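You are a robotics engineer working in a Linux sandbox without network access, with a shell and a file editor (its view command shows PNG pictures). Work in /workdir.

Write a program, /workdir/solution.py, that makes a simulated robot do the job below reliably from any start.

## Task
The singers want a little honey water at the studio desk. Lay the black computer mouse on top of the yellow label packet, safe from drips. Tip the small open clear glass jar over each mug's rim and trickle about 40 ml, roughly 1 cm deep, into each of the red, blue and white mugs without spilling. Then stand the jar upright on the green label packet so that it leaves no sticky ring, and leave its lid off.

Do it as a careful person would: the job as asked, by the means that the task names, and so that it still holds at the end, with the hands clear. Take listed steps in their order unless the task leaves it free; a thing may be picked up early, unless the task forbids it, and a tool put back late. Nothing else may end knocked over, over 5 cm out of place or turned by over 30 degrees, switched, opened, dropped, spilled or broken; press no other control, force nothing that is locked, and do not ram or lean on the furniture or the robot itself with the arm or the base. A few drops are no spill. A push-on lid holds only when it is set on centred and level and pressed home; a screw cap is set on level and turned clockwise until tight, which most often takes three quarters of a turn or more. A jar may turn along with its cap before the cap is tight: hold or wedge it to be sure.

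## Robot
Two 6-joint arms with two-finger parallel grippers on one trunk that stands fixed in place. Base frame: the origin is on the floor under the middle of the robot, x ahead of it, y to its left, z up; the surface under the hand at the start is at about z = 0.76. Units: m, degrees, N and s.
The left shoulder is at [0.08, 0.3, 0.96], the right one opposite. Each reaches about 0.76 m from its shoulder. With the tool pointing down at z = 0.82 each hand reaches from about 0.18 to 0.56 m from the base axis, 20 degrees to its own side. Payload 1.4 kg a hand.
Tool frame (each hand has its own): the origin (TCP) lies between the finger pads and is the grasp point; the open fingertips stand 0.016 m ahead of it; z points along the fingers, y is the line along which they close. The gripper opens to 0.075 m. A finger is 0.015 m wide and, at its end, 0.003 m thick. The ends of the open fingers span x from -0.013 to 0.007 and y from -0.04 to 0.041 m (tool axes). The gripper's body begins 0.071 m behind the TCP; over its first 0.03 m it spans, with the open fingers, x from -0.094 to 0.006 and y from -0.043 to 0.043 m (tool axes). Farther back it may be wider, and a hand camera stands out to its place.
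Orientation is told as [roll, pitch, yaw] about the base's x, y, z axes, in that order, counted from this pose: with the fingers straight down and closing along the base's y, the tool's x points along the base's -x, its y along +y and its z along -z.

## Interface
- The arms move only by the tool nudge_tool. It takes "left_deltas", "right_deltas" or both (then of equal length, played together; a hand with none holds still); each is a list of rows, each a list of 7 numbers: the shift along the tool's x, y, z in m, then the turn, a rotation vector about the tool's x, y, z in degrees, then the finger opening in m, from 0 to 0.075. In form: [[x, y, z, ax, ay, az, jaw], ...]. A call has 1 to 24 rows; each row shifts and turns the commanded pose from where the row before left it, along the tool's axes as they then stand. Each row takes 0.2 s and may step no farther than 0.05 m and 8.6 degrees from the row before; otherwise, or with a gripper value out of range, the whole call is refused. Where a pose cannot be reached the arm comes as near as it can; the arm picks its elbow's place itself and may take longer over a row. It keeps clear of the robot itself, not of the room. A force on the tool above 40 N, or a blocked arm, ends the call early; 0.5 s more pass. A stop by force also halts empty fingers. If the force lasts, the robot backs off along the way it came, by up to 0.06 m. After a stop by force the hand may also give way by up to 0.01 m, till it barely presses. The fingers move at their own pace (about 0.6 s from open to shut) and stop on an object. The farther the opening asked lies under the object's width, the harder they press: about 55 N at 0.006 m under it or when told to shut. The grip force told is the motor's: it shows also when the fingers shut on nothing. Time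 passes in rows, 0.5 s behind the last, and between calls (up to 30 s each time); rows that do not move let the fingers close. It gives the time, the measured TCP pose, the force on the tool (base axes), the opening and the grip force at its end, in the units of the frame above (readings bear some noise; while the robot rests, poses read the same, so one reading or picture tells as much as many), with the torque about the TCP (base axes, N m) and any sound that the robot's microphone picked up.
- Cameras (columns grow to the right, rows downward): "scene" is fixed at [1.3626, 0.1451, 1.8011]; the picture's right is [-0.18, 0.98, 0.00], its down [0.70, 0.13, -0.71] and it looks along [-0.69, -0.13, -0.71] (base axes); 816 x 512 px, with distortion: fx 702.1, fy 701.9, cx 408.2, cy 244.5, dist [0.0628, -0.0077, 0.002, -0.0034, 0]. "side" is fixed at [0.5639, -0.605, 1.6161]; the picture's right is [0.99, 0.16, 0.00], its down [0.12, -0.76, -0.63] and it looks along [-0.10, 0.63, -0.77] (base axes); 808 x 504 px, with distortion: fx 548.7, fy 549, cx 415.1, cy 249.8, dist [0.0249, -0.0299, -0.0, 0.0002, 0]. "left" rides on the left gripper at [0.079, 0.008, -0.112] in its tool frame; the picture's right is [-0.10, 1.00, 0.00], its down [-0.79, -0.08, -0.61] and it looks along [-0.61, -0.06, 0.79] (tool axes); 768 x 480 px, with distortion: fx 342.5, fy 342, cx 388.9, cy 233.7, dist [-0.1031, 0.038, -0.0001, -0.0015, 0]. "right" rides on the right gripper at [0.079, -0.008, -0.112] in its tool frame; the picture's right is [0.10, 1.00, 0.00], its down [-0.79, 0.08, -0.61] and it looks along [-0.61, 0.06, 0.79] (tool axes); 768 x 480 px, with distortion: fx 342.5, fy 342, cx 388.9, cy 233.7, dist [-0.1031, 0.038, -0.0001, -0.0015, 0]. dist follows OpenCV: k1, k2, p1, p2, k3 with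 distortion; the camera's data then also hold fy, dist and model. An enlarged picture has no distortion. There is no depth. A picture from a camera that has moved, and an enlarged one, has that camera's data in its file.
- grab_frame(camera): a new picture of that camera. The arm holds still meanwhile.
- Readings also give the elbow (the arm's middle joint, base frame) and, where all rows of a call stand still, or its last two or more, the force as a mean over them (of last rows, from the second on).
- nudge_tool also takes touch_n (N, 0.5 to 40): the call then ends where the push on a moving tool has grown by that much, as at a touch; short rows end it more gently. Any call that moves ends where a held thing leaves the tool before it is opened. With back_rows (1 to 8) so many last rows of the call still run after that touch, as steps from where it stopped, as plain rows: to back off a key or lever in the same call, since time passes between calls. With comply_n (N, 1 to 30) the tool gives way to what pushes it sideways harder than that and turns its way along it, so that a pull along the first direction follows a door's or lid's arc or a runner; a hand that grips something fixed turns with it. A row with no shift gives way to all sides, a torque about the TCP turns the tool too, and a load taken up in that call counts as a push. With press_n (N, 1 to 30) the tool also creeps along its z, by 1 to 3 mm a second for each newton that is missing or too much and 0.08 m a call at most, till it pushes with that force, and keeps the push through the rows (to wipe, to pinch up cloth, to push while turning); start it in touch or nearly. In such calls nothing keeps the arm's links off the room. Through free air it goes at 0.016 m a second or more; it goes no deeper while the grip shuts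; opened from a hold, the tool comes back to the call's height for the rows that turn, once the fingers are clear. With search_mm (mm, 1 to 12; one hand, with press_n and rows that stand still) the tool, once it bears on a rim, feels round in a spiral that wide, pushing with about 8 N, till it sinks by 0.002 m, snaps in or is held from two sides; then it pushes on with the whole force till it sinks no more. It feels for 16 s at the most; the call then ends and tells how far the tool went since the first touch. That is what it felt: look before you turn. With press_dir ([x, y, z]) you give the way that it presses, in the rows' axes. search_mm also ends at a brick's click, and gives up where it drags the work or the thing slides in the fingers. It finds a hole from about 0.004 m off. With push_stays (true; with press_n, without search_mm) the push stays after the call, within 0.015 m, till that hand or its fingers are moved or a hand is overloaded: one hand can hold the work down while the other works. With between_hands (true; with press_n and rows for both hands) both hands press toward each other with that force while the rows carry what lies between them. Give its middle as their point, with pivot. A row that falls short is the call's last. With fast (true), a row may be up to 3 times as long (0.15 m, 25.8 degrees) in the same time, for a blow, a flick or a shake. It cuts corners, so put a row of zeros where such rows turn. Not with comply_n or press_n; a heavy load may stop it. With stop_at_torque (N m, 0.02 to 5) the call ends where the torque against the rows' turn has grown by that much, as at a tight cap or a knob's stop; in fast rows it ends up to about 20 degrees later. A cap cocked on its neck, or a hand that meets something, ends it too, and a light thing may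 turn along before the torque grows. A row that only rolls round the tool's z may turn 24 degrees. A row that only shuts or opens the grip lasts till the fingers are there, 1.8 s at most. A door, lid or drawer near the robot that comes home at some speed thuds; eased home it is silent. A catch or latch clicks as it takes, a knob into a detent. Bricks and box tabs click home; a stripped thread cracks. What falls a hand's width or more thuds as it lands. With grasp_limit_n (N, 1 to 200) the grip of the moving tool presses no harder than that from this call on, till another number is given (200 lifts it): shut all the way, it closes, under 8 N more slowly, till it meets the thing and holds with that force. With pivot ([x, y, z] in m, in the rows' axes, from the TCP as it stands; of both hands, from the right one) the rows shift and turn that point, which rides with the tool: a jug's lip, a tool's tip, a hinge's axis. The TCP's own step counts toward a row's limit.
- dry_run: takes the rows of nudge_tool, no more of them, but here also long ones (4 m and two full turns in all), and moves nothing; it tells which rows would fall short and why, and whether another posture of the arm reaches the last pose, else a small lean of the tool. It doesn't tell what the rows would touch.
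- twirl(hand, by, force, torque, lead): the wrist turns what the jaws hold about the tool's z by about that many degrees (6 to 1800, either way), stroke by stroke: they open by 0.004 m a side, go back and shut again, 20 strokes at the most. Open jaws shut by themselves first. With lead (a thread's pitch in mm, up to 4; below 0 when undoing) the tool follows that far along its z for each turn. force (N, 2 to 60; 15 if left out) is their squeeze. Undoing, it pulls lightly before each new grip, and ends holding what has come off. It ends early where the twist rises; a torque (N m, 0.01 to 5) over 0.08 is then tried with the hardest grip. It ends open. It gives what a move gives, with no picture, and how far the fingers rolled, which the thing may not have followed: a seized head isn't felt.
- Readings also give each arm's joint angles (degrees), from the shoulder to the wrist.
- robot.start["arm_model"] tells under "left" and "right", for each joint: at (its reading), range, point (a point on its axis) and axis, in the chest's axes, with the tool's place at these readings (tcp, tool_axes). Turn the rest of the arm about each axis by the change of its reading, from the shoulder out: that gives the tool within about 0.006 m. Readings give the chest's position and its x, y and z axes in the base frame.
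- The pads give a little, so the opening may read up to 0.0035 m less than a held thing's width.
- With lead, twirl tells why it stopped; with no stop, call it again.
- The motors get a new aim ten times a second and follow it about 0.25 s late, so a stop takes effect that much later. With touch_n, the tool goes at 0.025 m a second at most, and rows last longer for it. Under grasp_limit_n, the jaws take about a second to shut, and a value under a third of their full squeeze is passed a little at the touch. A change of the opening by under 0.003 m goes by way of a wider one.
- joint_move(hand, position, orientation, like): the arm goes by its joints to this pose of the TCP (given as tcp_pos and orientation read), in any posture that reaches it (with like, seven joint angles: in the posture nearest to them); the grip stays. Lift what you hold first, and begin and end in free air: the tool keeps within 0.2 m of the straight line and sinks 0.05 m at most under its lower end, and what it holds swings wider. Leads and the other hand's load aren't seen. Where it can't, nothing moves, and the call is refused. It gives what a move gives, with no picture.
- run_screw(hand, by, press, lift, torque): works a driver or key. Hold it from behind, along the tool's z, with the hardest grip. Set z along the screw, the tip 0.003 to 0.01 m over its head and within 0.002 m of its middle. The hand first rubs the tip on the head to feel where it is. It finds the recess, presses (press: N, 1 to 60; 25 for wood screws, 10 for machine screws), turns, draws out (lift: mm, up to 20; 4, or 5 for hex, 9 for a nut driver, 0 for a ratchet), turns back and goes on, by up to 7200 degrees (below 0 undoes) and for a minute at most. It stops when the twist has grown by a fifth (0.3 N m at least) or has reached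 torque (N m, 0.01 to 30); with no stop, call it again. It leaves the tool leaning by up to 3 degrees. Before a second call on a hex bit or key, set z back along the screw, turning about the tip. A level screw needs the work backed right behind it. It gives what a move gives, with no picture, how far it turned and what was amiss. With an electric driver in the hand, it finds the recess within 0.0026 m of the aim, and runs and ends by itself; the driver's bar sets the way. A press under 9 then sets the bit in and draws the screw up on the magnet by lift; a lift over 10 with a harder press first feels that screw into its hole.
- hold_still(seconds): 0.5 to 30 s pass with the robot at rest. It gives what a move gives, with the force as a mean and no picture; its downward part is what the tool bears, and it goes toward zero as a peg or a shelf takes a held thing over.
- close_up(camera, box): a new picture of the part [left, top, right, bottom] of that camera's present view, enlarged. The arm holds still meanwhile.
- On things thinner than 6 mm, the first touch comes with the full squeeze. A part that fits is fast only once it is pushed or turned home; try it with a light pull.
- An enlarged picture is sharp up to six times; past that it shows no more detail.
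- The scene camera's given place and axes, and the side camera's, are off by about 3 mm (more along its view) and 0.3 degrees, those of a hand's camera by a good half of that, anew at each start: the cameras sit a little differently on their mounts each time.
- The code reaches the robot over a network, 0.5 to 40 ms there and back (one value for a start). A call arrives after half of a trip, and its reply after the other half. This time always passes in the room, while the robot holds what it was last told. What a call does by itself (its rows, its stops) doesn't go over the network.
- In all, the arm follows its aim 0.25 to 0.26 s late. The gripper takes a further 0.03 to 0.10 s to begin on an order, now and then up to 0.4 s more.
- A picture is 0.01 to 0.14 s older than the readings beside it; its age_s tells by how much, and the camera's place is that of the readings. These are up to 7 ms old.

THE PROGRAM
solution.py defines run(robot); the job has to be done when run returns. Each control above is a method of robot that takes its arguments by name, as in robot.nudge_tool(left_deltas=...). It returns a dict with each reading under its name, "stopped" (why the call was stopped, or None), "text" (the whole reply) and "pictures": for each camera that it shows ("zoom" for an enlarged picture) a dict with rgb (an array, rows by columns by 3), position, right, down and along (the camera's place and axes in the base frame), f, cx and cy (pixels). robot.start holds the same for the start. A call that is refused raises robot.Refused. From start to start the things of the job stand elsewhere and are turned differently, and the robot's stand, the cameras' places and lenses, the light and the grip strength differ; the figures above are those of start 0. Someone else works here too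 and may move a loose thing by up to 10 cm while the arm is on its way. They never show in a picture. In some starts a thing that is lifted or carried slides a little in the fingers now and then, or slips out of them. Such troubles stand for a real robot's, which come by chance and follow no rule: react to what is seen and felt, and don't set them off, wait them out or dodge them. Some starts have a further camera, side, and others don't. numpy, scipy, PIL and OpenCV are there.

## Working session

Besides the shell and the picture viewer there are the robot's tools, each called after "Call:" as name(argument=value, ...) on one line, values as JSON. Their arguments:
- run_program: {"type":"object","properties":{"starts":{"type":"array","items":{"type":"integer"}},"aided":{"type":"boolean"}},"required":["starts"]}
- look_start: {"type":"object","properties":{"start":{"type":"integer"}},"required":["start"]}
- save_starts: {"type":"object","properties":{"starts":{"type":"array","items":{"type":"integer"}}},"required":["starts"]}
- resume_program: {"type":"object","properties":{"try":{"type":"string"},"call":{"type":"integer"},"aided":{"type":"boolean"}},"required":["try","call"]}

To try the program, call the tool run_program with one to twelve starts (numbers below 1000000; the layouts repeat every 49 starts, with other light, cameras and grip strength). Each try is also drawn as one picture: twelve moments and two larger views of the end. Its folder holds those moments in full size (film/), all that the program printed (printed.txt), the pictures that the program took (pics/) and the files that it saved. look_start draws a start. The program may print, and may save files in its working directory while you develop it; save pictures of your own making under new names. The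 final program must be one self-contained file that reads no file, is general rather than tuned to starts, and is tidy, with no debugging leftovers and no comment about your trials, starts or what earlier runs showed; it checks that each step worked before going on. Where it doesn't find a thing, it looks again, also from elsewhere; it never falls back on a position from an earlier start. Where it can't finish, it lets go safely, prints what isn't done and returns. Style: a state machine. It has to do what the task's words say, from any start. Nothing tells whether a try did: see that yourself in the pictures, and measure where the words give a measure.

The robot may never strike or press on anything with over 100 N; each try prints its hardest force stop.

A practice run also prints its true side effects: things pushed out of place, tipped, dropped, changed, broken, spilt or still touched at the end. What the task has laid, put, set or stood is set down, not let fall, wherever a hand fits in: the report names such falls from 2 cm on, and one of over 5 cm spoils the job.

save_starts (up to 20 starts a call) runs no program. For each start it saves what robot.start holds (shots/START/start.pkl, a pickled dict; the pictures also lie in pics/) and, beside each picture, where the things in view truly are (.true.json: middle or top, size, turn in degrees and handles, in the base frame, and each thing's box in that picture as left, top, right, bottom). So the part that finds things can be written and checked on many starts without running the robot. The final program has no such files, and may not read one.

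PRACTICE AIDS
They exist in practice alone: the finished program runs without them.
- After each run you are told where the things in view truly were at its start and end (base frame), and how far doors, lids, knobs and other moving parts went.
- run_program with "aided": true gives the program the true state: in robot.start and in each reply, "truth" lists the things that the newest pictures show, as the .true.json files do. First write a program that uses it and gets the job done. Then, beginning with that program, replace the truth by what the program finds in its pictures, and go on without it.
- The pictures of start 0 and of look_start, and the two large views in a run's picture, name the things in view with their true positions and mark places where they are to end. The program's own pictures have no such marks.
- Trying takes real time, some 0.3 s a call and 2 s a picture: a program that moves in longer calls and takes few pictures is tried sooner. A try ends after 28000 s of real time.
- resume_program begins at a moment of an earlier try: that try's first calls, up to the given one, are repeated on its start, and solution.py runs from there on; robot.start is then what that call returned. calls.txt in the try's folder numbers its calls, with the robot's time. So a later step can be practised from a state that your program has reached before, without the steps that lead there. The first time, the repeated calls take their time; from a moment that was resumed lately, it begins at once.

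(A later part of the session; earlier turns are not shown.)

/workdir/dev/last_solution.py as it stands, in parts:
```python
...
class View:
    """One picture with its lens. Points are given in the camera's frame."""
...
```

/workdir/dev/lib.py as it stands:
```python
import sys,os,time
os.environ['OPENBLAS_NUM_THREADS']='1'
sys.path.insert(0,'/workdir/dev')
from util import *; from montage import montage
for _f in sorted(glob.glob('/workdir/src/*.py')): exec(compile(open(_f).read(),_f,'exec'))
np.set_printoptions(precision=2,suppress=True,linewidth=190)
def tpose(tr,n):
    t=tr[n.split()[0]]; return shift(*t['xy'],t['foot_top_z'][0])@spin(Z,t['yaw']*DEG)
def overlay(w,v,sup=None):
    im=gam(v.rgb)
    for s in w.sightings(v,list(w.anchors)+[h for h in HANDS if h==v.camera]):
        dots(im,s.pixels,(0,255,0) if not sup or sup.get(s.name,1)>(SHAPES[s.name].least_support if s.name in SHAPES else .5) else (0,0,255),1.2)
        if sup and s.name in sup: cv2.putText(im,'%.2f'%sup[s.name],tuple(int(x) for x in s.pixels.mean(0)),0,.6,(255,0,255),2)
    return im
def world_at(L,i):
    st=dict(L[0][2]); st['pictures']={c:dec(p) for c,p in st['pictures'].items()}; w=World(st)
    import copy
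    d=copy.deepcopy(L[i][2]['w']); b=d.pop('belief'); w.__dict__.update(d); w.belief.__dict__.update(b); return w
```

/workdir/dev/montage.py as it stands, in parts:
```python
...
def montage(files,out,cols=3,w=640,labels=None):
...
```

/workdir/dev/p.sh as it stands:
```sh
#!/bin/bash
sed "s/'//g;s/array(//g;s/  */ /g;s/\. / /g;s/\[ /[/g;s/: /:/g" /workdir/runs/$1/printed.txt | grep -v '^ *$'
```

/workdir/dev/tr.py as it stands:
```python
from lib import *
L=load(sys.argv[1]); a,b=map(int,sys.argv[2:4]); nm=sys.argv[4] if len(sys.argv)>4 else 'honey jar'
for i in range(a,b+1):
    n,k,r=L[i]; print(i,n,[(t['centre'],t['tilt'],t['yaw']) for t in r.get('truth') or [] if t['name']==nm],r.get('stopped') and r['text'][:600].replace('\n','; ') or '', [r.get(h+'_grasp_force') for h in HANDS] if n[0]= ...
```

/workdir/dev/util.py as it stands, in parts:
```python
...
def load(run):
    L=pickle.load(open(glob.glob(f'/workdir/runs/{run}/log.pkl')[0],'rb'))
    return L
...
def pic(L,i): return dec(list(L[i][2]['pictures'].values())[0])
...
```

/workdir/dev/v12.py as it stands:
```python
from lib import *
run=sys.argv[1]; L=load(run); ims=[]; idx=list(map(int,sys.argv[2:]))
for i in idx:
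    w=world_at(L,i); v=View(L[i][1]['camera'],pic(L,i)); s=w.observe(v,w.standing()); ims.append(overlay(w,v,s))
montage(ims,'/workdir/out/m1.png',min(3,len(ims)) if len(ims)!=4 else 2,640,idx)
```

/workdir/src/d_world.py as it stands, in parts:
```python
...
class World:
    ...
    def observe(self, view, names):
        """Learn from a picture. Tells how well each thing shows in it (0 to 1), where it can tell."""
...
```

```bash
cd /workdir && dev/p.sh 016_start9 | head -90 | cut -c1-170
```

```text
== rise 0 left None []
1 L 2.1 [396 299 954] e [-0.6 -0.5 -1.3] 0.2 o75.0 F2 
2 R 4.0 [394 -303 954] e [-1.5 -0.3 -1.8] 0.5 o75.0 F2 
== survey 2 left None []
3 L 7.8 [272 552 1000] e [0.2 -1 0.3] 0.2 o75.0 F1 
 4 g le 
5 R 11.6 [272 -552 1000] e [1 1.4 0.1] 0.5 o75.0 F2 
 6 g ri 
 7 search scene 1 [(70, 674, -115, 760), (59, 406, -163, 760), (54, 558, 136, 760)]
 8 c sc 1:94 
 8 search scene 2 [(59, 402, -159, 760), (55, 558, 136, 760), (45, 278, -307, 760)]
 9 c sc 2:98 
 9 search scene 3 [(55, 558, 136, 760), (45, 278, -307, 760), (40, 598, -580, 760)]
 10 c sc 3:98 
 10 search scene g [(70, 562, -107, 760), (36, 506, -115, 760), (32, 602, -103, 760)]
 11 c sc g:99 
 11 search scene y [(67, 414, 136, 760), (45, 402, 92, 760), (31, 902, -203, 760)]
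 12 c sc y:100 
 12 search scene m [(49, 494, 280, 760), (46, 282, -215, 760), (43, 274, -299, 760)]
 13 c sc m:98 
 13 search scene j [(42, 462, -31, 760), (39, 662, -347, 760), (31, 422, 8, 760)]
 14 c sc j:97 
== decide 14 left None []
plan mouse 2.5 left [75 0 0.]
== take 14 left mouse []
15 R 32.8 [272 -552 1000] e [-1 -1.4 0 ] 0.1 o75.0 F4 
16 L 36.7 [389 287 1000] e [0.8 -0.8 -0.5] 0.8 o75.0 F3 
 17 g le 1:92 3:95 y:98 g:98 m:79 j:84 
19 L 40.4 [477 285 904] e [0.6 0 0.7] 0.3 o75.0 F4 
 20 g le 3:92 1:93 m:88 y:100 
21 L 42.9 [478 284 865] e [-1.9 -0.4 -1 ] 0.5 o75.0 F5 
 22 g le 3:87 m:93 y:100 1:83 
23 L 45.3 [479 284 825] e [-0.9 0.7 -0.4] 0.3 o75.0 F2 
 24 g le 3:91 m:46 y:100 
 25 c sc 
 26 c si m:97 
27 L 49.5 [486 284 802] e [-2.1 -0.2 -1.3] 0.3 o75.0 F2 
 28 g le 3:96 m:54 y:100 
 29 c sc 
 30 c si m:86 
31 L 53.7 [491 286 782] e [3.8 -0.1 7.6] 0.8 o75.0 F7 
 32 g le m:39 3:93 
 33 c sc 
 34 c si m:96 
35 L 57.3 [491 286 782] e [3 -0.3 7.4] 0.8 o74.8 F8 
 36 g le m:44 3:100 
 37 c sc 
 38 c si m:98 
39 L 60.9 [492 286 782] e [3.3 -0.5 7.2] 0.9 o74.8 F12 
 40 g le m:39 3:94 
 41 c sc 
 42 c si m:91 
43 L 65.0 [492 286 772] e [4.5 -0.4 16.2] 1.2 o74.8 F20 
TAKE:stopped in row 1 (left hand):the force on the tool passed its limit at 40 N (the readings are from after the stop); the commanded pose is now the measured one
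== recover 44 left mouse []
45 L 67.4 [497 285 780] e [0 -0.1 -0 ] 0.0 o75.0 F1 
46 L 68.7 [494 286 789] e [1.4 0.1 -1.9] 0.3 o75.0 F3 
47 L 70.1 [494 286 790] e [-2.5 -1 -1.2] 0.7 o75.0 F2 
48 L 71.4 [483 285 803] e [-2.1 0.2 -2.5] 0.2 o75.0 F5 
49 L 72.8 [479 283 823] e [-0.9 -0.2 -0.2] 0.5 o75.0 F2 
50 L 74.7 [476 283 863] e [0.2 -0.1 0.9] 0.3 o75.0 F2 
51 L 76.7 [478 283 905] e [-0.4 -0.2 -0.5] 0.2 o75.0 F2 
52 L 78.0 [477 283 904] e [0.1 -0 0.1] 0.0 o75.0 F2 
== survey 52 left mouse []
53 L 82.2 [272 552 1000] e [-0.9 -0.2 -1 ] 0.3 o75.0 F3 
 54 g le 
55 R 83.7 [272 -552 999] e [-0 -1 0.3] 0.1 o75.0 F3 
 56 g ri 
 57 c sc j:96 
 58 search scene m [(50, 578, 244, 760), (43, 282, -315, 760), (43, 278, -211, 760)]
 59 c sc m:95 
== decide 59 left mouse []
plan mouse 3.4 left [70 0 0.]
== take 59 left mouse []
60 R 94.9 [272 -552 1000] e [0.7 0.1 -0.1] 0.1 o75.0 F5 
61 L 98.8 [388 267 1000] e [0.6 0.4 0.7] 0.5 o75.0 F1 
 62 g le 1:92 3:96 y:95 g:99 j:82 m:86 
64 L 103.5 [556 247 904] e [-0.7 -1.6 1.4] 0.4 o75.0 F4 
 65 g le 3:91 m:89 1:97 
66 L 105.7 [557 246 863] e [-1.2 -0.1 0.1] 0.1 o75.0 F2 
 67 g le 3:90 m:81 
68 L 107.7 [556 247 824] e [-0.4 -0.3 -0.1] 0.3 o75.0 F2 
 69 g le 3:95 m:81 
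70 L 109.6 [563 247 802] e [1.3 0.6 1.7] 0.2 o75.0 F5 
 71 g le m:78 3:95 
72 L 111.7 [572 248 782] e [2.9 -0.4 1.6] 0.7 o75.0 F6 
 73 g le m:83 3:90 
74 L 113.7 [572 248 782] e [-1.2 -0.5 -3.5] 0.2 o74.8 F2 
 75 g le m:87 3:92 
76 L 115.7 [572 248 782] e [-1.2 1.1 -1.6] 0.6 o75.0 F1 
```

```bash
cd /workdir/dev && python3 tr.py 016_start9 17 60 mouse | cut -c1-200; python3 v12.py 016_start9 22 24 28 32 40 73
```

```text
17 grab_frame []  
18 grab_frame []  
19 nudge_tool []  [0.0, 0.0]
20 grab_frame []  
21 nudge_tool []  [0.0, 0.1]
22 grab_frame []  
23 nudge_tool []  [0.0, 0.2]
24 grab_frame []  
25 close_up []  
26 close_up []  
27 nudge_tool []  [0.2, 0.1]
28 grab_frame []  
29 close_up []  
30 close_up []  
31 nudge_tool []  [0.1, 0.1]
32 grab_frame []  
33 close_up []  
34 close_up []  
35 nudge_tool []  [0.1, 0.0]
36 grab_frame []  
37 close_up []  
38 close_up []  
39 nudge_tool []  [0.1, 0.0]
40 grab_frame []  
41 close_up []  
42 close_up []  
43 nudge_tool []  [0.0, 0.0]
44 nudge_tool [] time: 65.8; left_tcp_pos: [0.4895, 0.2855, 0.776]; left_orientation: [-3.2, -14.2, 8.2]; left_ft_force: [0.3, 0.4, -0.2]; left_mean force: [-4.35, 0.55, 18.54]; left_torque: [0.01, 0.
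45 nudge_tool []  [0.0, 0.1]
46 nudge_tool []  [0.0, 0.1]
47 nudge_tool []  [0.1, 0.2]
48 nudge_tool []  [0.1, 0.0]
49 nudge_tool []  [0.0, 0.0]
50 nudge_tool []  [0.1, 0.0]
51 nudge_tool []  [0.1, 0.1]
52 nudge_tool []  [0.1, 0.0]
53 nudge_tool []  [0.0, 0.1]
54 grab_frame []  
55 nudge_tool []  [0.1, 0.1]
56 grab_frame []  
57 close_up []  
58 grab_frame []  
59 close_up []  
60 nudge_tool []  [0.0, 0.0]
```

View /workdir/out/m1.png

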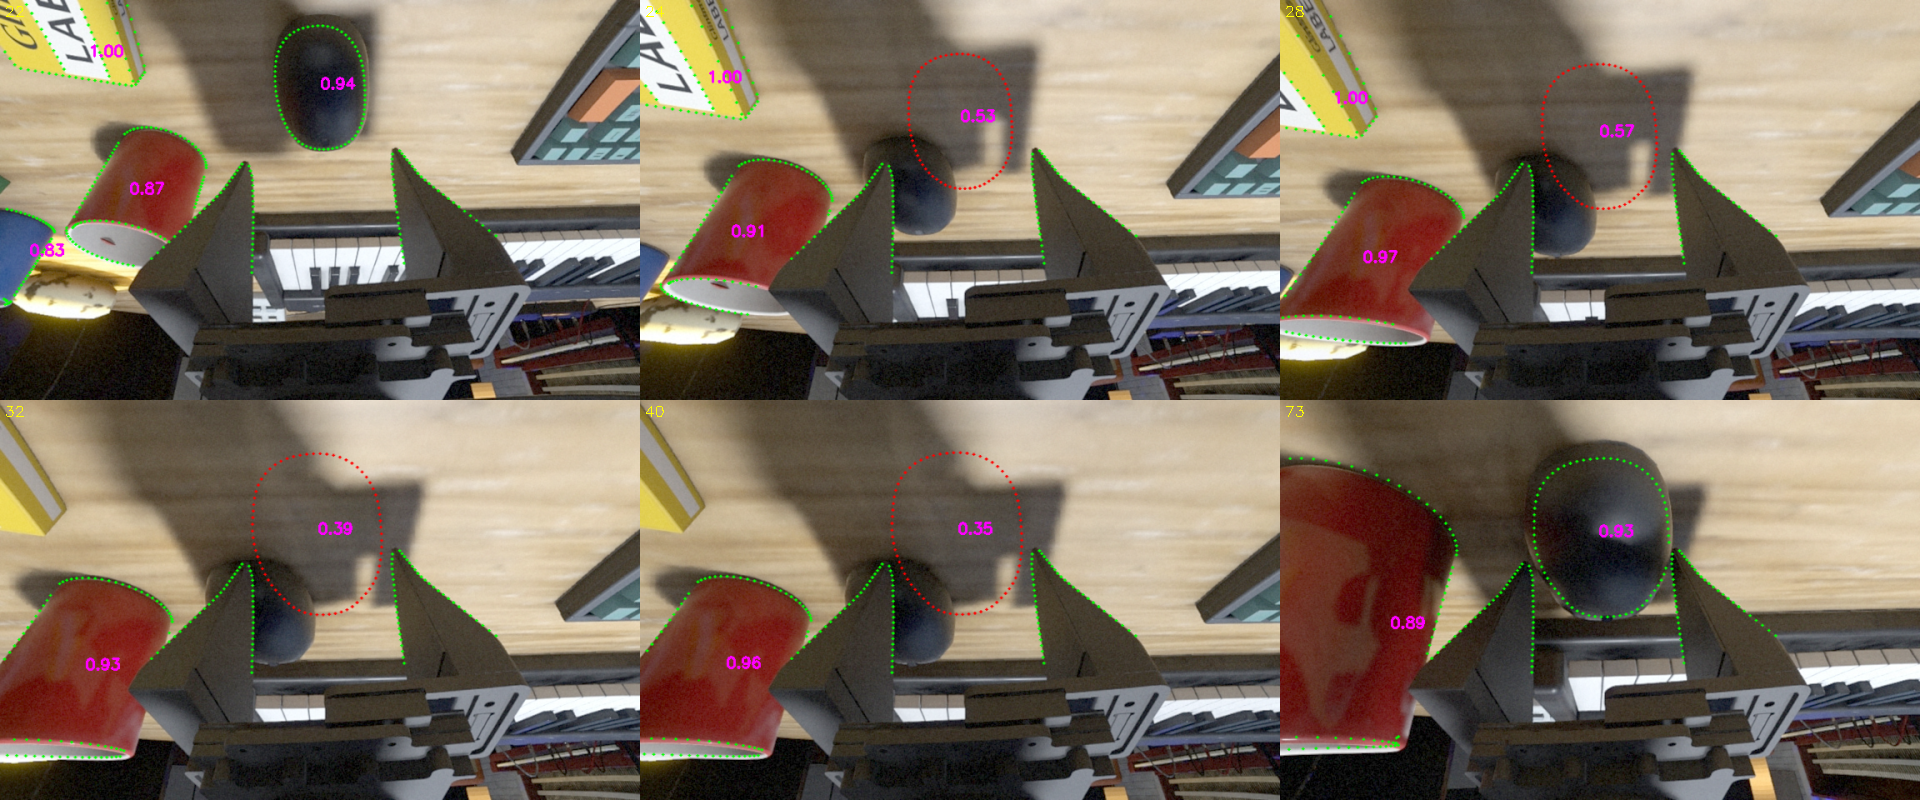

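```bash
cd /workdir/dev && cat > v17.py <<'E'
from lib import *
run=sys.argv[1]; name=sys.argv[2]; L=load(run); ims=[]; idx=list(map(int,sys.argv[3:]))
for i in idx:
    w=world_at(L,i); v=View(L[i][1]['camera'],pic(L,i)); s=w.observe(v,[name]); ims.append(overlay(w,v,s))
montage(ims,'/workdir/out/m1.png',min(3,len(ims)) if len(ims)!=4 else 2,500,idx)
E
python3 v17.py 016_start9 mouse 13 25 26 30 34 42
```

```text
(no output)
```

View /workdir/out/m1.png

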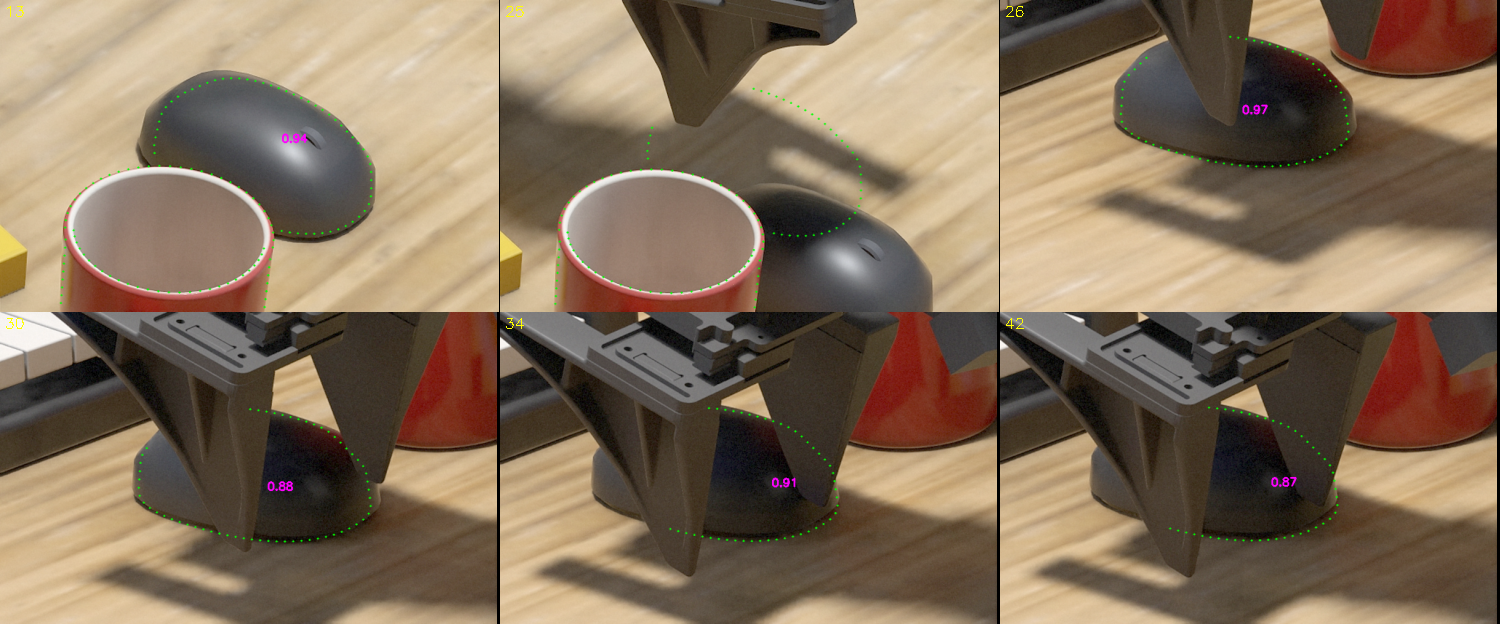

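```bash
cd /workdir/dev && python3 t11.py 016_start1 016_start15 016_start22 016_start35 016_start19 016_start21 016_start30 016_start4 016_start6 016_start9 016_start10 016_start11 2>&1 | cut -c1-200; python3 v13.py 016_start1 016_start15 016_start22 016_start35 016_start19 016_start21; cat v13.py
```

```text
016_start1 88 z 48 dip 29 fw 12 lean 52.4->71.0 clear 20.6 at drop 10 lip [-4.03 -1.6  47.46]
016_start1 103 z 48 dip 29 fw 16 lean 60.1->78.7 clear 23.2 at drop 0 lip [-2.    0.25 36.69]
016_start1 118 z 48 dip 29 fw 15 lean 68.1->87.8 clear 23.1 at drop 0 lip [-3.11  1.88 39.84]
016_start15 102 z 51 dip 25 fw 9 lean 51.2->71.4 clear 20.1 at drop 10 lip [-1.61 12.76 48.83]
016_start15 117 z 54 dip 31 fw 23 lean 59.7->79.6 clear 21.1 at drop 6 lip [-3.97  8.03 35.42]
016_start15 133 z 54 dip 31 fw 22 lean 68.6->88.9 clear 21.2 at drop 0 lip [-4.38 -1.93 39.27]
016_start22 89 z 48 dip 29 fw 15 lean 52.4->70.8 clear 22.5 at drop 8 lip [-2.93 -0.78 56.94]
016_start22 112 z 47 dip 29 fw 12 lean 60.0->78.5 clear 19.2 at drop 10 lip [-0.13 -8.21 44.74]
016_start22 130 z 47 dip 37 fw 15 lean 67.7->87.3 clear 16.2 at drop 14 lip [-6.9   9.73 47.78]
016_start35 85 z 53 dip 25 fw 9 lean 52.4->71.0 clear 19.4 at drop 10 lip [-3.85  8.62 50.41]
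016_start35 105 z 56 dip 25 fw 15 lean 61.3->78.8 clear 19.9 at drop 6 lip [-3.83 -0.26 38.11]
016_start35 121 z 56 dip 25 fw 15 lean 68.1->87.6 clear 20.0 at drop 0 lip [-3.93 -0.7  38.15]
016_start19 96 z 51 dip 25 fw 8 lean 52.1->71.4 clear 22.2 at drop 8 lip [-1.49  7.78 51.07]
016_start19 113 z 51 dip 29 fw 16 lean 60.3->79.6 clear 22.2 at drop 0 lip [-3.04  1.   35.76]
016_start19 128 z 51 dip 29 fw 15 lean 68.4->88.8 clear 22.0 at drop 0 lip [-3.46  2.23 40.61]
016_start21 85 z 53 dip 25 fw 14 lean 52.1->70.9 clear 20.8 at drop 8 lip [-2.39 -3.07 55.92]
016_start21 101 z 53 dip 25 fw 16 lean 60.1->79.0 clear 21.8 at drop 0 lip [-4.   -5.64 34.67]
016_start21 116 z 53 dip 25 fw 16 lean 67.9->88.5 clear 21.8 at drop 0 lip [-1.48 -1.35 37.64]
016_start30 86 z 48 dip 29 fw 15 lean 52.1->71.4 clear 20.8 at drop 10 lip [-3.24  0.49 55.49]
016_start30 101 z 48 dip 29 fw 15 lean 60.1->79.7 clear 21.9 at drop 8 lip [-3.35  0.65 38.23]
016_start30 116 z 48 dip 29 fw 15 lean 69.1->88.7 clear 22.3 at drop 0 lip [-2.93  1.39 41.95]
016_start4 133 z 45 dip 29 fw 12 lean 52.4->71.1 clear 21.6 at drop 10 lip [-0.84  4.9  48.75]
016_start4 148 z 45 dip 29 fw 15 lean 60.2->79.0 clear 24.5 at drop 0 lip [-1.7   0.57 37.05]
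016_start4 163 z 45 dip 29 fw 16 lean 68.3->88.1 clear 24.6 at drop 0 lip [-2.73  1.45 37.7 ]
016_start6 88 z 48 dip 29 fw 12 lean 52.2->71.0 clear 19.3 at drop 10 lip [-6.32  8.3  49.04]
016_start6 103 z 48 dip 29 fw 15 lean 59.6->79.4 clear 21.7 at drop 8 lip [-2.41  1.   38.  ]
016_start6 118 z 48 dip 29 fw 15 lean 68.5->88.6 clear 22.2 at drop 0 lip [-3.3  -0.07 41.16]
016_start9 132 z 46 dip 29 fw 15 lean 53.1->70.9 clear 22.1 at drop 8 lip [-1.7  -0.42 53.05]
016_start9 153 z 47 dip 33 fw 15 lean 60.3->79.0 clear 16.5 at drop 12 lip [-4.95  0.76 39.22]
016_start9 169 z 47 dip 33 fw 23 lean 68.4->87.9 clear 22.2 at drop 8 lip [-4.23  0.57 38.78]
016_start10 83 z 48 dip 29 fw 8 lean 52.6->71.2 clear 17.3 at drop 12 lip [-2.49 -7.93 54.39]
016_start10 102 z 50 dip 29 fw 15 lean 60.1->79.4 clear 19.6 at drop 10 lip [-2.04  0.4  37.68]
016_start10 117 z 50 dip 29 fw 15 lean 68.9->88.7 clear 20.6 at drop 0 lip [-3.43  1.29 41.73]
016_start11 85 z 44 dip 30 fw 15 lean 53.4->70.7 clear 24.7 at drop 8 lip [-4.17  0.71 50.31]
016_start11 104 z 49 dip 34 fw 15 lean 59.8->78.9 clear 20.8 at drop 10 lip [-3.03  0.66 37.82]
016_start11 119 z 49 dip 34 fw 15 lean 67.8->88.1 clear 21.8 at drop 10 lip [-4.04 -0.14 42.71]
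from lib import *
def unroll(v,T,r=.0335,half=1.15,W=110):
    near=bearing(inverse(T)[:3,3]); z,a=np.meshgrid(np.arange(.065,-.001,-.00025),near+np.linspace(-half,half,W),indexing='ij')
    im=sample(v.rgb,v.project(carry(T,np.stack([r*np.cos(a),r*np.sin(a),z],-1).reshape(-1,3))).reshape(*z.shape,2)); im=gam(np.clip(im*230/np.percentile(im,98),0,255),.75)
    for k in range(0,65,5):
        y=int((65-k)*4); cv2.line(im,(0,y),(5 if k%10 else 10,y),(0,255,0)); cv2.line(im,(W-5 if k%10 else W-10,y),(W,y),(0,255,0))
    return im
if __name__=='__main__':
  rows=[]
  for run in sys.argv[1:]:
    L=load(run); got={}
    for i,(n,k,r) in enumerate(L):
        d=r.get('w')
        if n=='grab_frame' and d and 'jar' in d['anchors'] and d['holders']['jar']==k['camera']:
            key=round(d['weights'][k['camera']],1)
            if key in got: continue
            w=world_at(L,i)
            if lean_of(w.pose('jar'))>5*DEG: continue
            v=View(k['camera'],pic(L,i)); w.follow_slide(v); w.belief.loosen('jar',IN_GRIP*np.repeat([.002,0],3)); w.refine(v,['jar'],w.belief.mean.copy(),w.belief.cov)
            got[key]=unroll(v,inverse(w.eye(v.camera))@w.pose('jar')); cv2.putText(got[key],run[9:]+':%d'%i,(12,12),0,.4,(0,255,255))
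    ims=list(got.values())[:4]; ims+=[np.zeros_like(ims[0])]*(4-len(ims)); row=np.hstack([np.zeros_like(ims[0][:,:22])]+ims)
    for k in range(10,65,10): cv2.putText(row,str(k),(2,(65-k)*4+4),0,.4,(0,255,0))
    rows.append(row)
  while len(rows)%4: rows.append(np.zeros_like(rows[0]))
  cv2.imwrite('/workdir/out/m1.png',np.vstack([np.hstack(rows[k:k+4]) for k in range(0,len(rows),4)]))
```

View /workdir/out/m1.png

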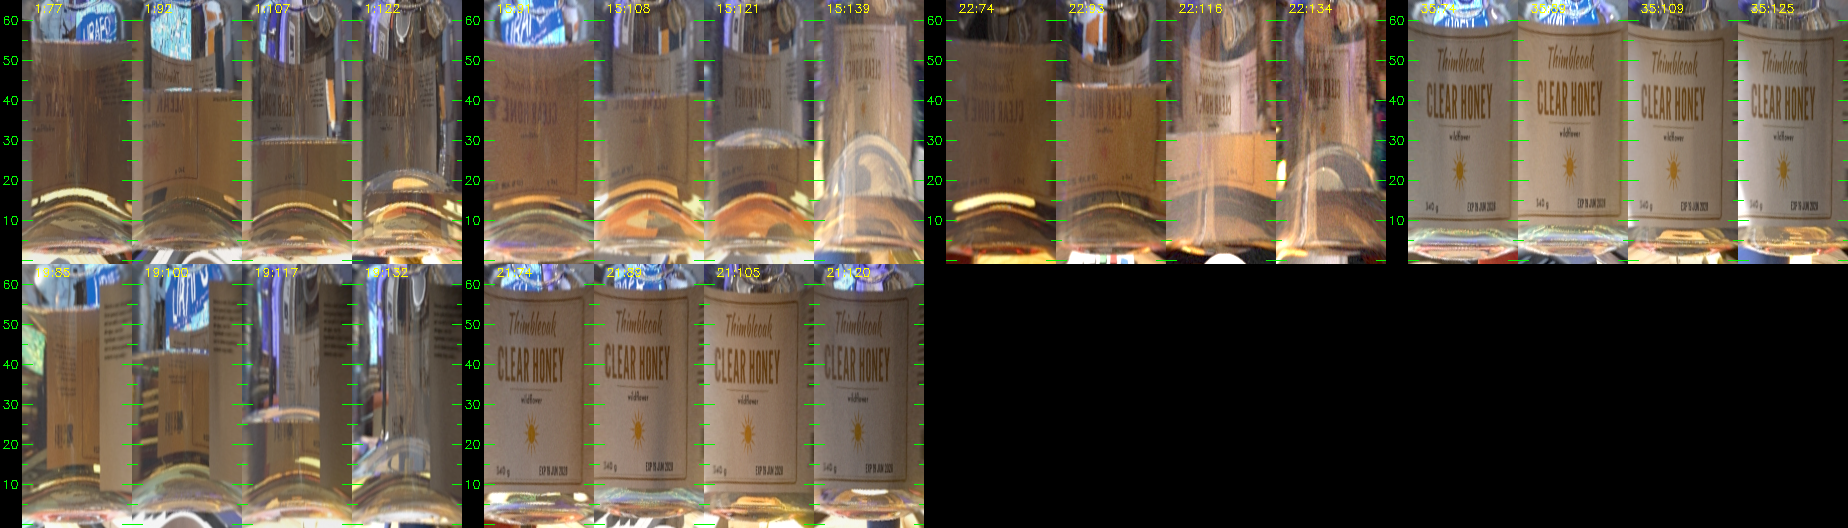

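View /workdir/runs/016_start19/film.png

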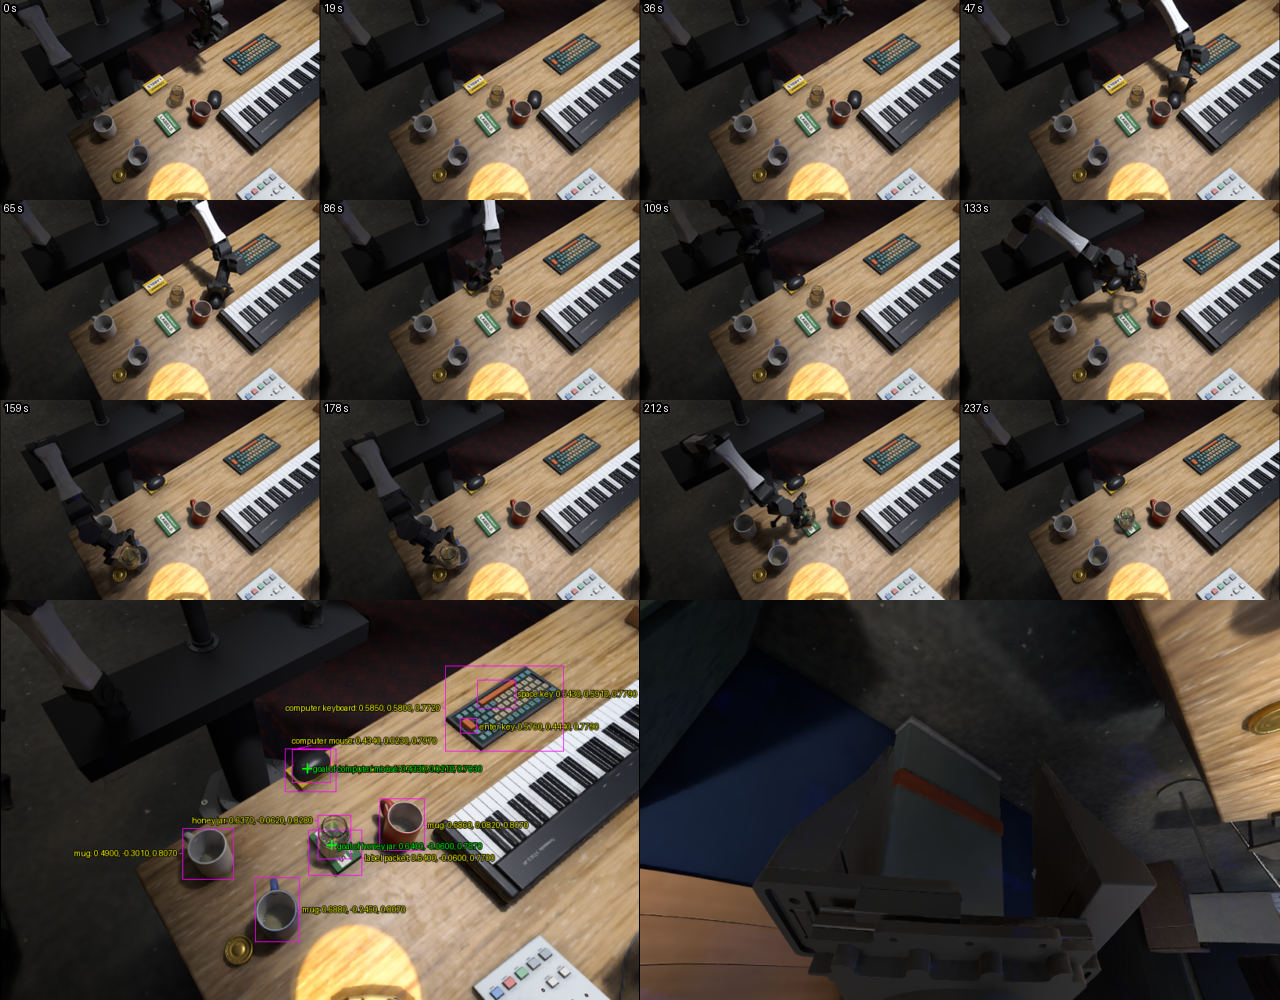

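```bash
cd /workdir && ls runs/016_start19 runs/016_start19/film; dev/p.sh 016_start19 | sed -n '/== take.*jar/,$p' | cut -c1-150
```

```text
runs/016_start19:
calls.txt
film
film.png
log.pkl
pics
printed.txt
solution.py

runs/016_start19/film:
00_0s.png
01_19s.png
02_36s.png
03_47s.png
04_65s.png
05_86s.png
06_109s.png
07_133s.png
08_159s.png
09_178s.png
10_212s.png
11_237s.png
== take 61 right jar [red, blue, white]
62 L 103.1 [272 552 1000] e [-0.1 -0.9 1.4] 0.4 o74.9 F2 
64 R 109.2 [329 -109 1000] e [0.8 -1.7 -0.8] 0.6 o74.9 F3 
 65 g ri 3:82 1:78 g:83 j:68 m:100 2:100 
67 R 113.9 [542 16 934] e [1.8 -0.8 0.5] 0.3 o74.9 F3 
 68 g ri 1:85 j:80 
69 R 116.3 [543 16 878] e [1 -0.7 2.2] 0.5 o74.9 F2 
 70 g ri 1:76 j:73 
71 R 118.8 [542 16 830] e [0.2 -0.5 1.8] 0.2 o74.9 F2 
 72 g ri 1:60 j:79 g:91 m:91 
 73 c sc 1:99 
74 R 121.2 [542 16 830] e [0.3 -0.9 -0.8] 0.1 o74.9 F5 
 75 g ri 1:54 j:78 g:95 m:100 
 76 c sc 1:98 
77 R 123.7 [553 33 820] e [0.8 2.1 3.1] 0.5 o74.9 F5 
 78 g ri 1:68 j:85 g:92 
79 R 125.8 [563 52 811] e [0 1.3 0.3] 0.4 o74.9 F8 
 80 g ri 1:66 j:86 g:89 
81 R 128.0 [563 53 810] e [0.3 0.2 -0.2] 0.5 o69.2 F4 
82 R 129.3 [563 53 809] e [1 0.4 1.4] 0.3 o69.2 F3 
83 R 133.3 [564 53 935] e [-0.7 1.3 -7.1] 1.1 o69.2 F5 
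 84 slide scene False [-1.5 -2.5 50.7] dip 24.8 lean 1.2 true 1 [-0.6 4.4 2 ]
 85 slide right True [-3 -5.3 50.7] dip 24.8 lean 1.2 true 1 [1 7.2 1.9]
== decide 85 right jar [red, blue, white]
== pour 85 right jar [red, blue, white]
86 R 136.8 [680 41 935] e [-2.5 -1 6.8] 0.5 o69.2 F4 
 87 g ri 1:78 lean 1.3 true 0 [2.7 9.8 -1.5]
 88 slide scene False [-3 -5.3 50.7] dip 24.8 lean 1.3 true 0 [2.7 9.8 -1.5]
 89 slide right False [-3 -5.3 50.7] dip 24.8 lean 1.3 true 0 [2.7 9.8 -0.5]
90 R 141.3 [699 30 934] e [2 -1 3.8] 0.7 o69.2 F10 
 91 g ri 1:79 lean 26.0 true 27 [4.2 11.2 -0.7]
92 R 144.1 [718 30 924] e [-0.9 -1.5 -0.8] 0.8 o69.2 F4 
 93 g ri 1:87 lean 52.1 true 53 [4.6 7.2 1.6]
 94 slide scene False [-3 -5.3 50.7] dip 24.8 lean 52.1 true 53 [4.6 7.2 1.6]
 95 slide right True [-1.5 -2.7 50.6] dip 24.8 lean 52.1 true 53 [2.4 5.1 2.1]
96 R 148.2 [725 35 916] e [0.6 2 1 ] 1.0 o69.2 F2 
97 R 150.1 [704 30 932] e [0.6 1.2 -2 ] 0.7 o69.2 F14 
98 R 152.7 [679 43 935] e [-2.3 -1.8 2.3] 0.2 o69.2 F6 
 99 slide scene True [-1.5 -2.7 50.6] dip 29.1 lean 4.5 true 1 [2.4 5.1 2.5]
 100 slide right False [-1.5 -2.7 50.6] dip 29.1 lean 4.5 true 1 [2.4 5.1 2.5]
== decide 100 right jar [red, blue, white]
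== pour 100 right jar [red, blue, white]
101 R 158.7 [709 -279 935] e [1 0.1 -9.2] 0.6 o69.2 F10 
 102 g ri 1:78 3:91 lean 0.8 true 4 [0.6 2.5 0.3]
 103 slide scene False [-1.5 -2.7 50.6] dip 29.1 lean 0.8 true 4 [0.6 2.5 0.3]
 104 slide right False [-1.5 -2.7 50.6] dip 29.1 lean 0.8 true 4 [0.6 2.5 0.3]
105 R 163.5 [713 -298 933] e [0.6 1.1 4 ] 0.4 o69.2 F8 
 106 g ri 1:77 3:87 g:96 lean 30.4 true 32 [3.3 3.4 1.2]
107 R 166.8 [715 -304 921] e [-0.7 2.6 6.2] 0.6 o69.2 F1 
 108 g ri 3:76 g:93 lean 60.3 true 62 [1.8 2.1 0.8]
 109 slide scene False [-1.5 -2.7 50.6] dip 29.1 lean 60.3 true 62 [2.8 2.1 0.8]
 110 slide right False [-1.5 -2.7 50.6] dip 29.1 lean 60.3 true 62 [2.8 2.1 0.8]
111 R 171.2 [715 -304 921] e [-0.7 -0.5 -2.6] 0.3 o69.2 F7 
 112 g ri 3:82 g:94 lean 60.3 true 62 [2.3 2.1 0.7]
113 R 173.9 [714 -301 911] e [-0.9 1.6 -3.1] 1.0 o69.2 F0 
114 R 175.8 [715 -302 928] e [-0.5 1.3 -4.3] 0.5 o69.2 F5 
115 R 178.4 [709 -279 935] e [1.1 -0.8 7.9] 1.0 o69.2 F4 
 116 slide scene False [-1.5 -2.7 50.6] dip 29.1 lean 1.0 true 3 [1.8 5.2 -0 ]
 117 slide right False [-1.5 -2.7 50.6] dip 29.1 lean 1.0 true 3 [1.8 5.2 -0 ]
== decide 117 right jar [red, blue, white]
== pour 117 right jar [red, blue, white]
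118 R 183.3 [511 -323 935] e [0.5 0.5 -1.1] 0.3 o69.2 F7 
 119 g ri 1:72 g:89 2:72 lean 0.7 true 4 [-0.2 3.2 2.1]
 120 slide scene False [-1.5 -2.7 50.6] dip 29.1 lean 0.7 true 4 [-0.2 3.2 2.1]
 121 slide right False [-1.5 -2.7 50.6] dip 29.1 lean 0.7 true 4 [-0.2 3.2 2.1]
122 R 188.5 [514 -344 932] e [-0.9 2 -2.4] 0.3 o69.2 F2 
 123 g ri g:87 2:72 lean 34.7 true 35 [3.6 3.4 2.8]
124 R 191.7 [515 -348 918] e [-3.4 1.3 -6.1] 1.0 o69.2 F2 
 125 g ri 2:69 lean 68.4 true 69 [3.6 1.7 1.3]
 126 slide scene False [-1.5 -2.7 50.6] dip 29.1 lean 68.4 true 69 [3.6 1.7 1.3]
 127 slide right False [-1.5 -2.7 50.6] dip 29.1 lean 68.4 true 69 [3.6 1.7 1.3]
128 R 195.8 [514 -342 924] e [-2.2 0.2 -2.3] 0.4 o69.2 F1 
129 R 197.8 [515 -348 926] e [-0 1.3 -1 ] 0.3 o69.2 F5 
130 R 200.4 [511 -323 935] e [-1.2 -0.3 1.3] 0.4 o69.2 F5 
 131 slide scene False [-1.5 -2.7 50.6] dip 29.1 lean 0.3 true 4 [0.2 5.7 -2.7]
 132 slide right False [-1.5 -2.7 50.6] dip 29.1 lean 0.3 true 4 [0.2 5.7 -2.7]
== decide 132 right jar [red, blue, white]
== set_down 132 right jar [red, blue, white]
133 R 206.4 [639 -57 935] e [1.3 0.5 3.5] 0.4 o69.2 F10 
 134 g ri lean 0.4 true 4 [0.5 6.8 1.5]
 135 c sc g:100 lean 0.4 true 4 [0.5 6.7 1.5]
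 136 slide scene False [-1.5 -2.7 50.6] dip 29.1 lean 0.4 true 4 [0.5 6.7 1.5]
 137 slide right False [-1.5 -2.7 50.6] dip 29.1 lean 0.4 true 4 [0.5 6.7 1.5]
138 R 209.8 [640 -57 891] e [-0.4 0.1 2.6] 0.2 o69.2 F2 
 139 g ri lean 0.3 true 4 [0.5 6.5 1.7]
 140 c sc g:100 lean 0.3 true 4 [0.5 6.4 1.7]
141 R 212.2 [639 -57 844] e [-1.6 0.4 -3 ] 0.6 o69.2 F3 
 142 g ri g:98 lean 0.5 true 4 [1.7 4.8 -0.3]
143 R 214.0 [639 -57 844] e [-0.5 -0.2 -4.7] 0.4 o69.2 F4 
 144 g ri g:97 lean 0.5 true 4 [1.6 5.4 -1.2]
145 R 215.8 [639 -57 844] e [0.8 0.2 -1.7] 0.2 o69.2 F9 
 146 g ri g:99 lean 0.2 true 4 [1.2 5.2 -1.1]
 147 slide scene False [-1.5 -2.7 50.6] dip 29.1 lean 0.2 true 4 [1.2 5.2 -1.1]
 148 slide right False [-1.5 -2.7 50.6] dip 29.1 lean 0.2 true 4 [2.2 5.2 -1.1]
149 R 220.0 [639 -57 828] e [0.5 0.2 4.6] 0.1 o69.2 F1 
150 R 221.4 [639 -57 827] e [1 0.2 2.8] 0.6 o69.2 F4 
151 R 222.7 [640 -57 830] e [-1 -0.4 -3.5] 0.4 o74.9 F5 
152 R 224.7 [621 -91 851] e [1 0.4 -1.6] 0.2 o74.9 F11 
153 R 227.4 [622 -91 926] e [0.1 0.7 -0.7] 0.2 o74.9 F3 
 154 g ri j:77 1:93 
== survey 154 right jar [red, blue, white]
156 R 234.9 [272 -552 999] e [-1.8 1.8 0.7] 0.5 o74.9 F2 
 157 g ri 
158 L 236.5 [272 552 1000] e [0.5 -1.3 -1 ] 0.2 o74.9 F4 
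 159 g le 
 160 c sc m:72 
 161 c sc j:100 
== decide 161 right jar [red, blue, white]
The job is done.
{red:np.float64(42.40186483932743), blue:np.float64(40.90171808575403), white:np.float64(39.79837333530743)}
```

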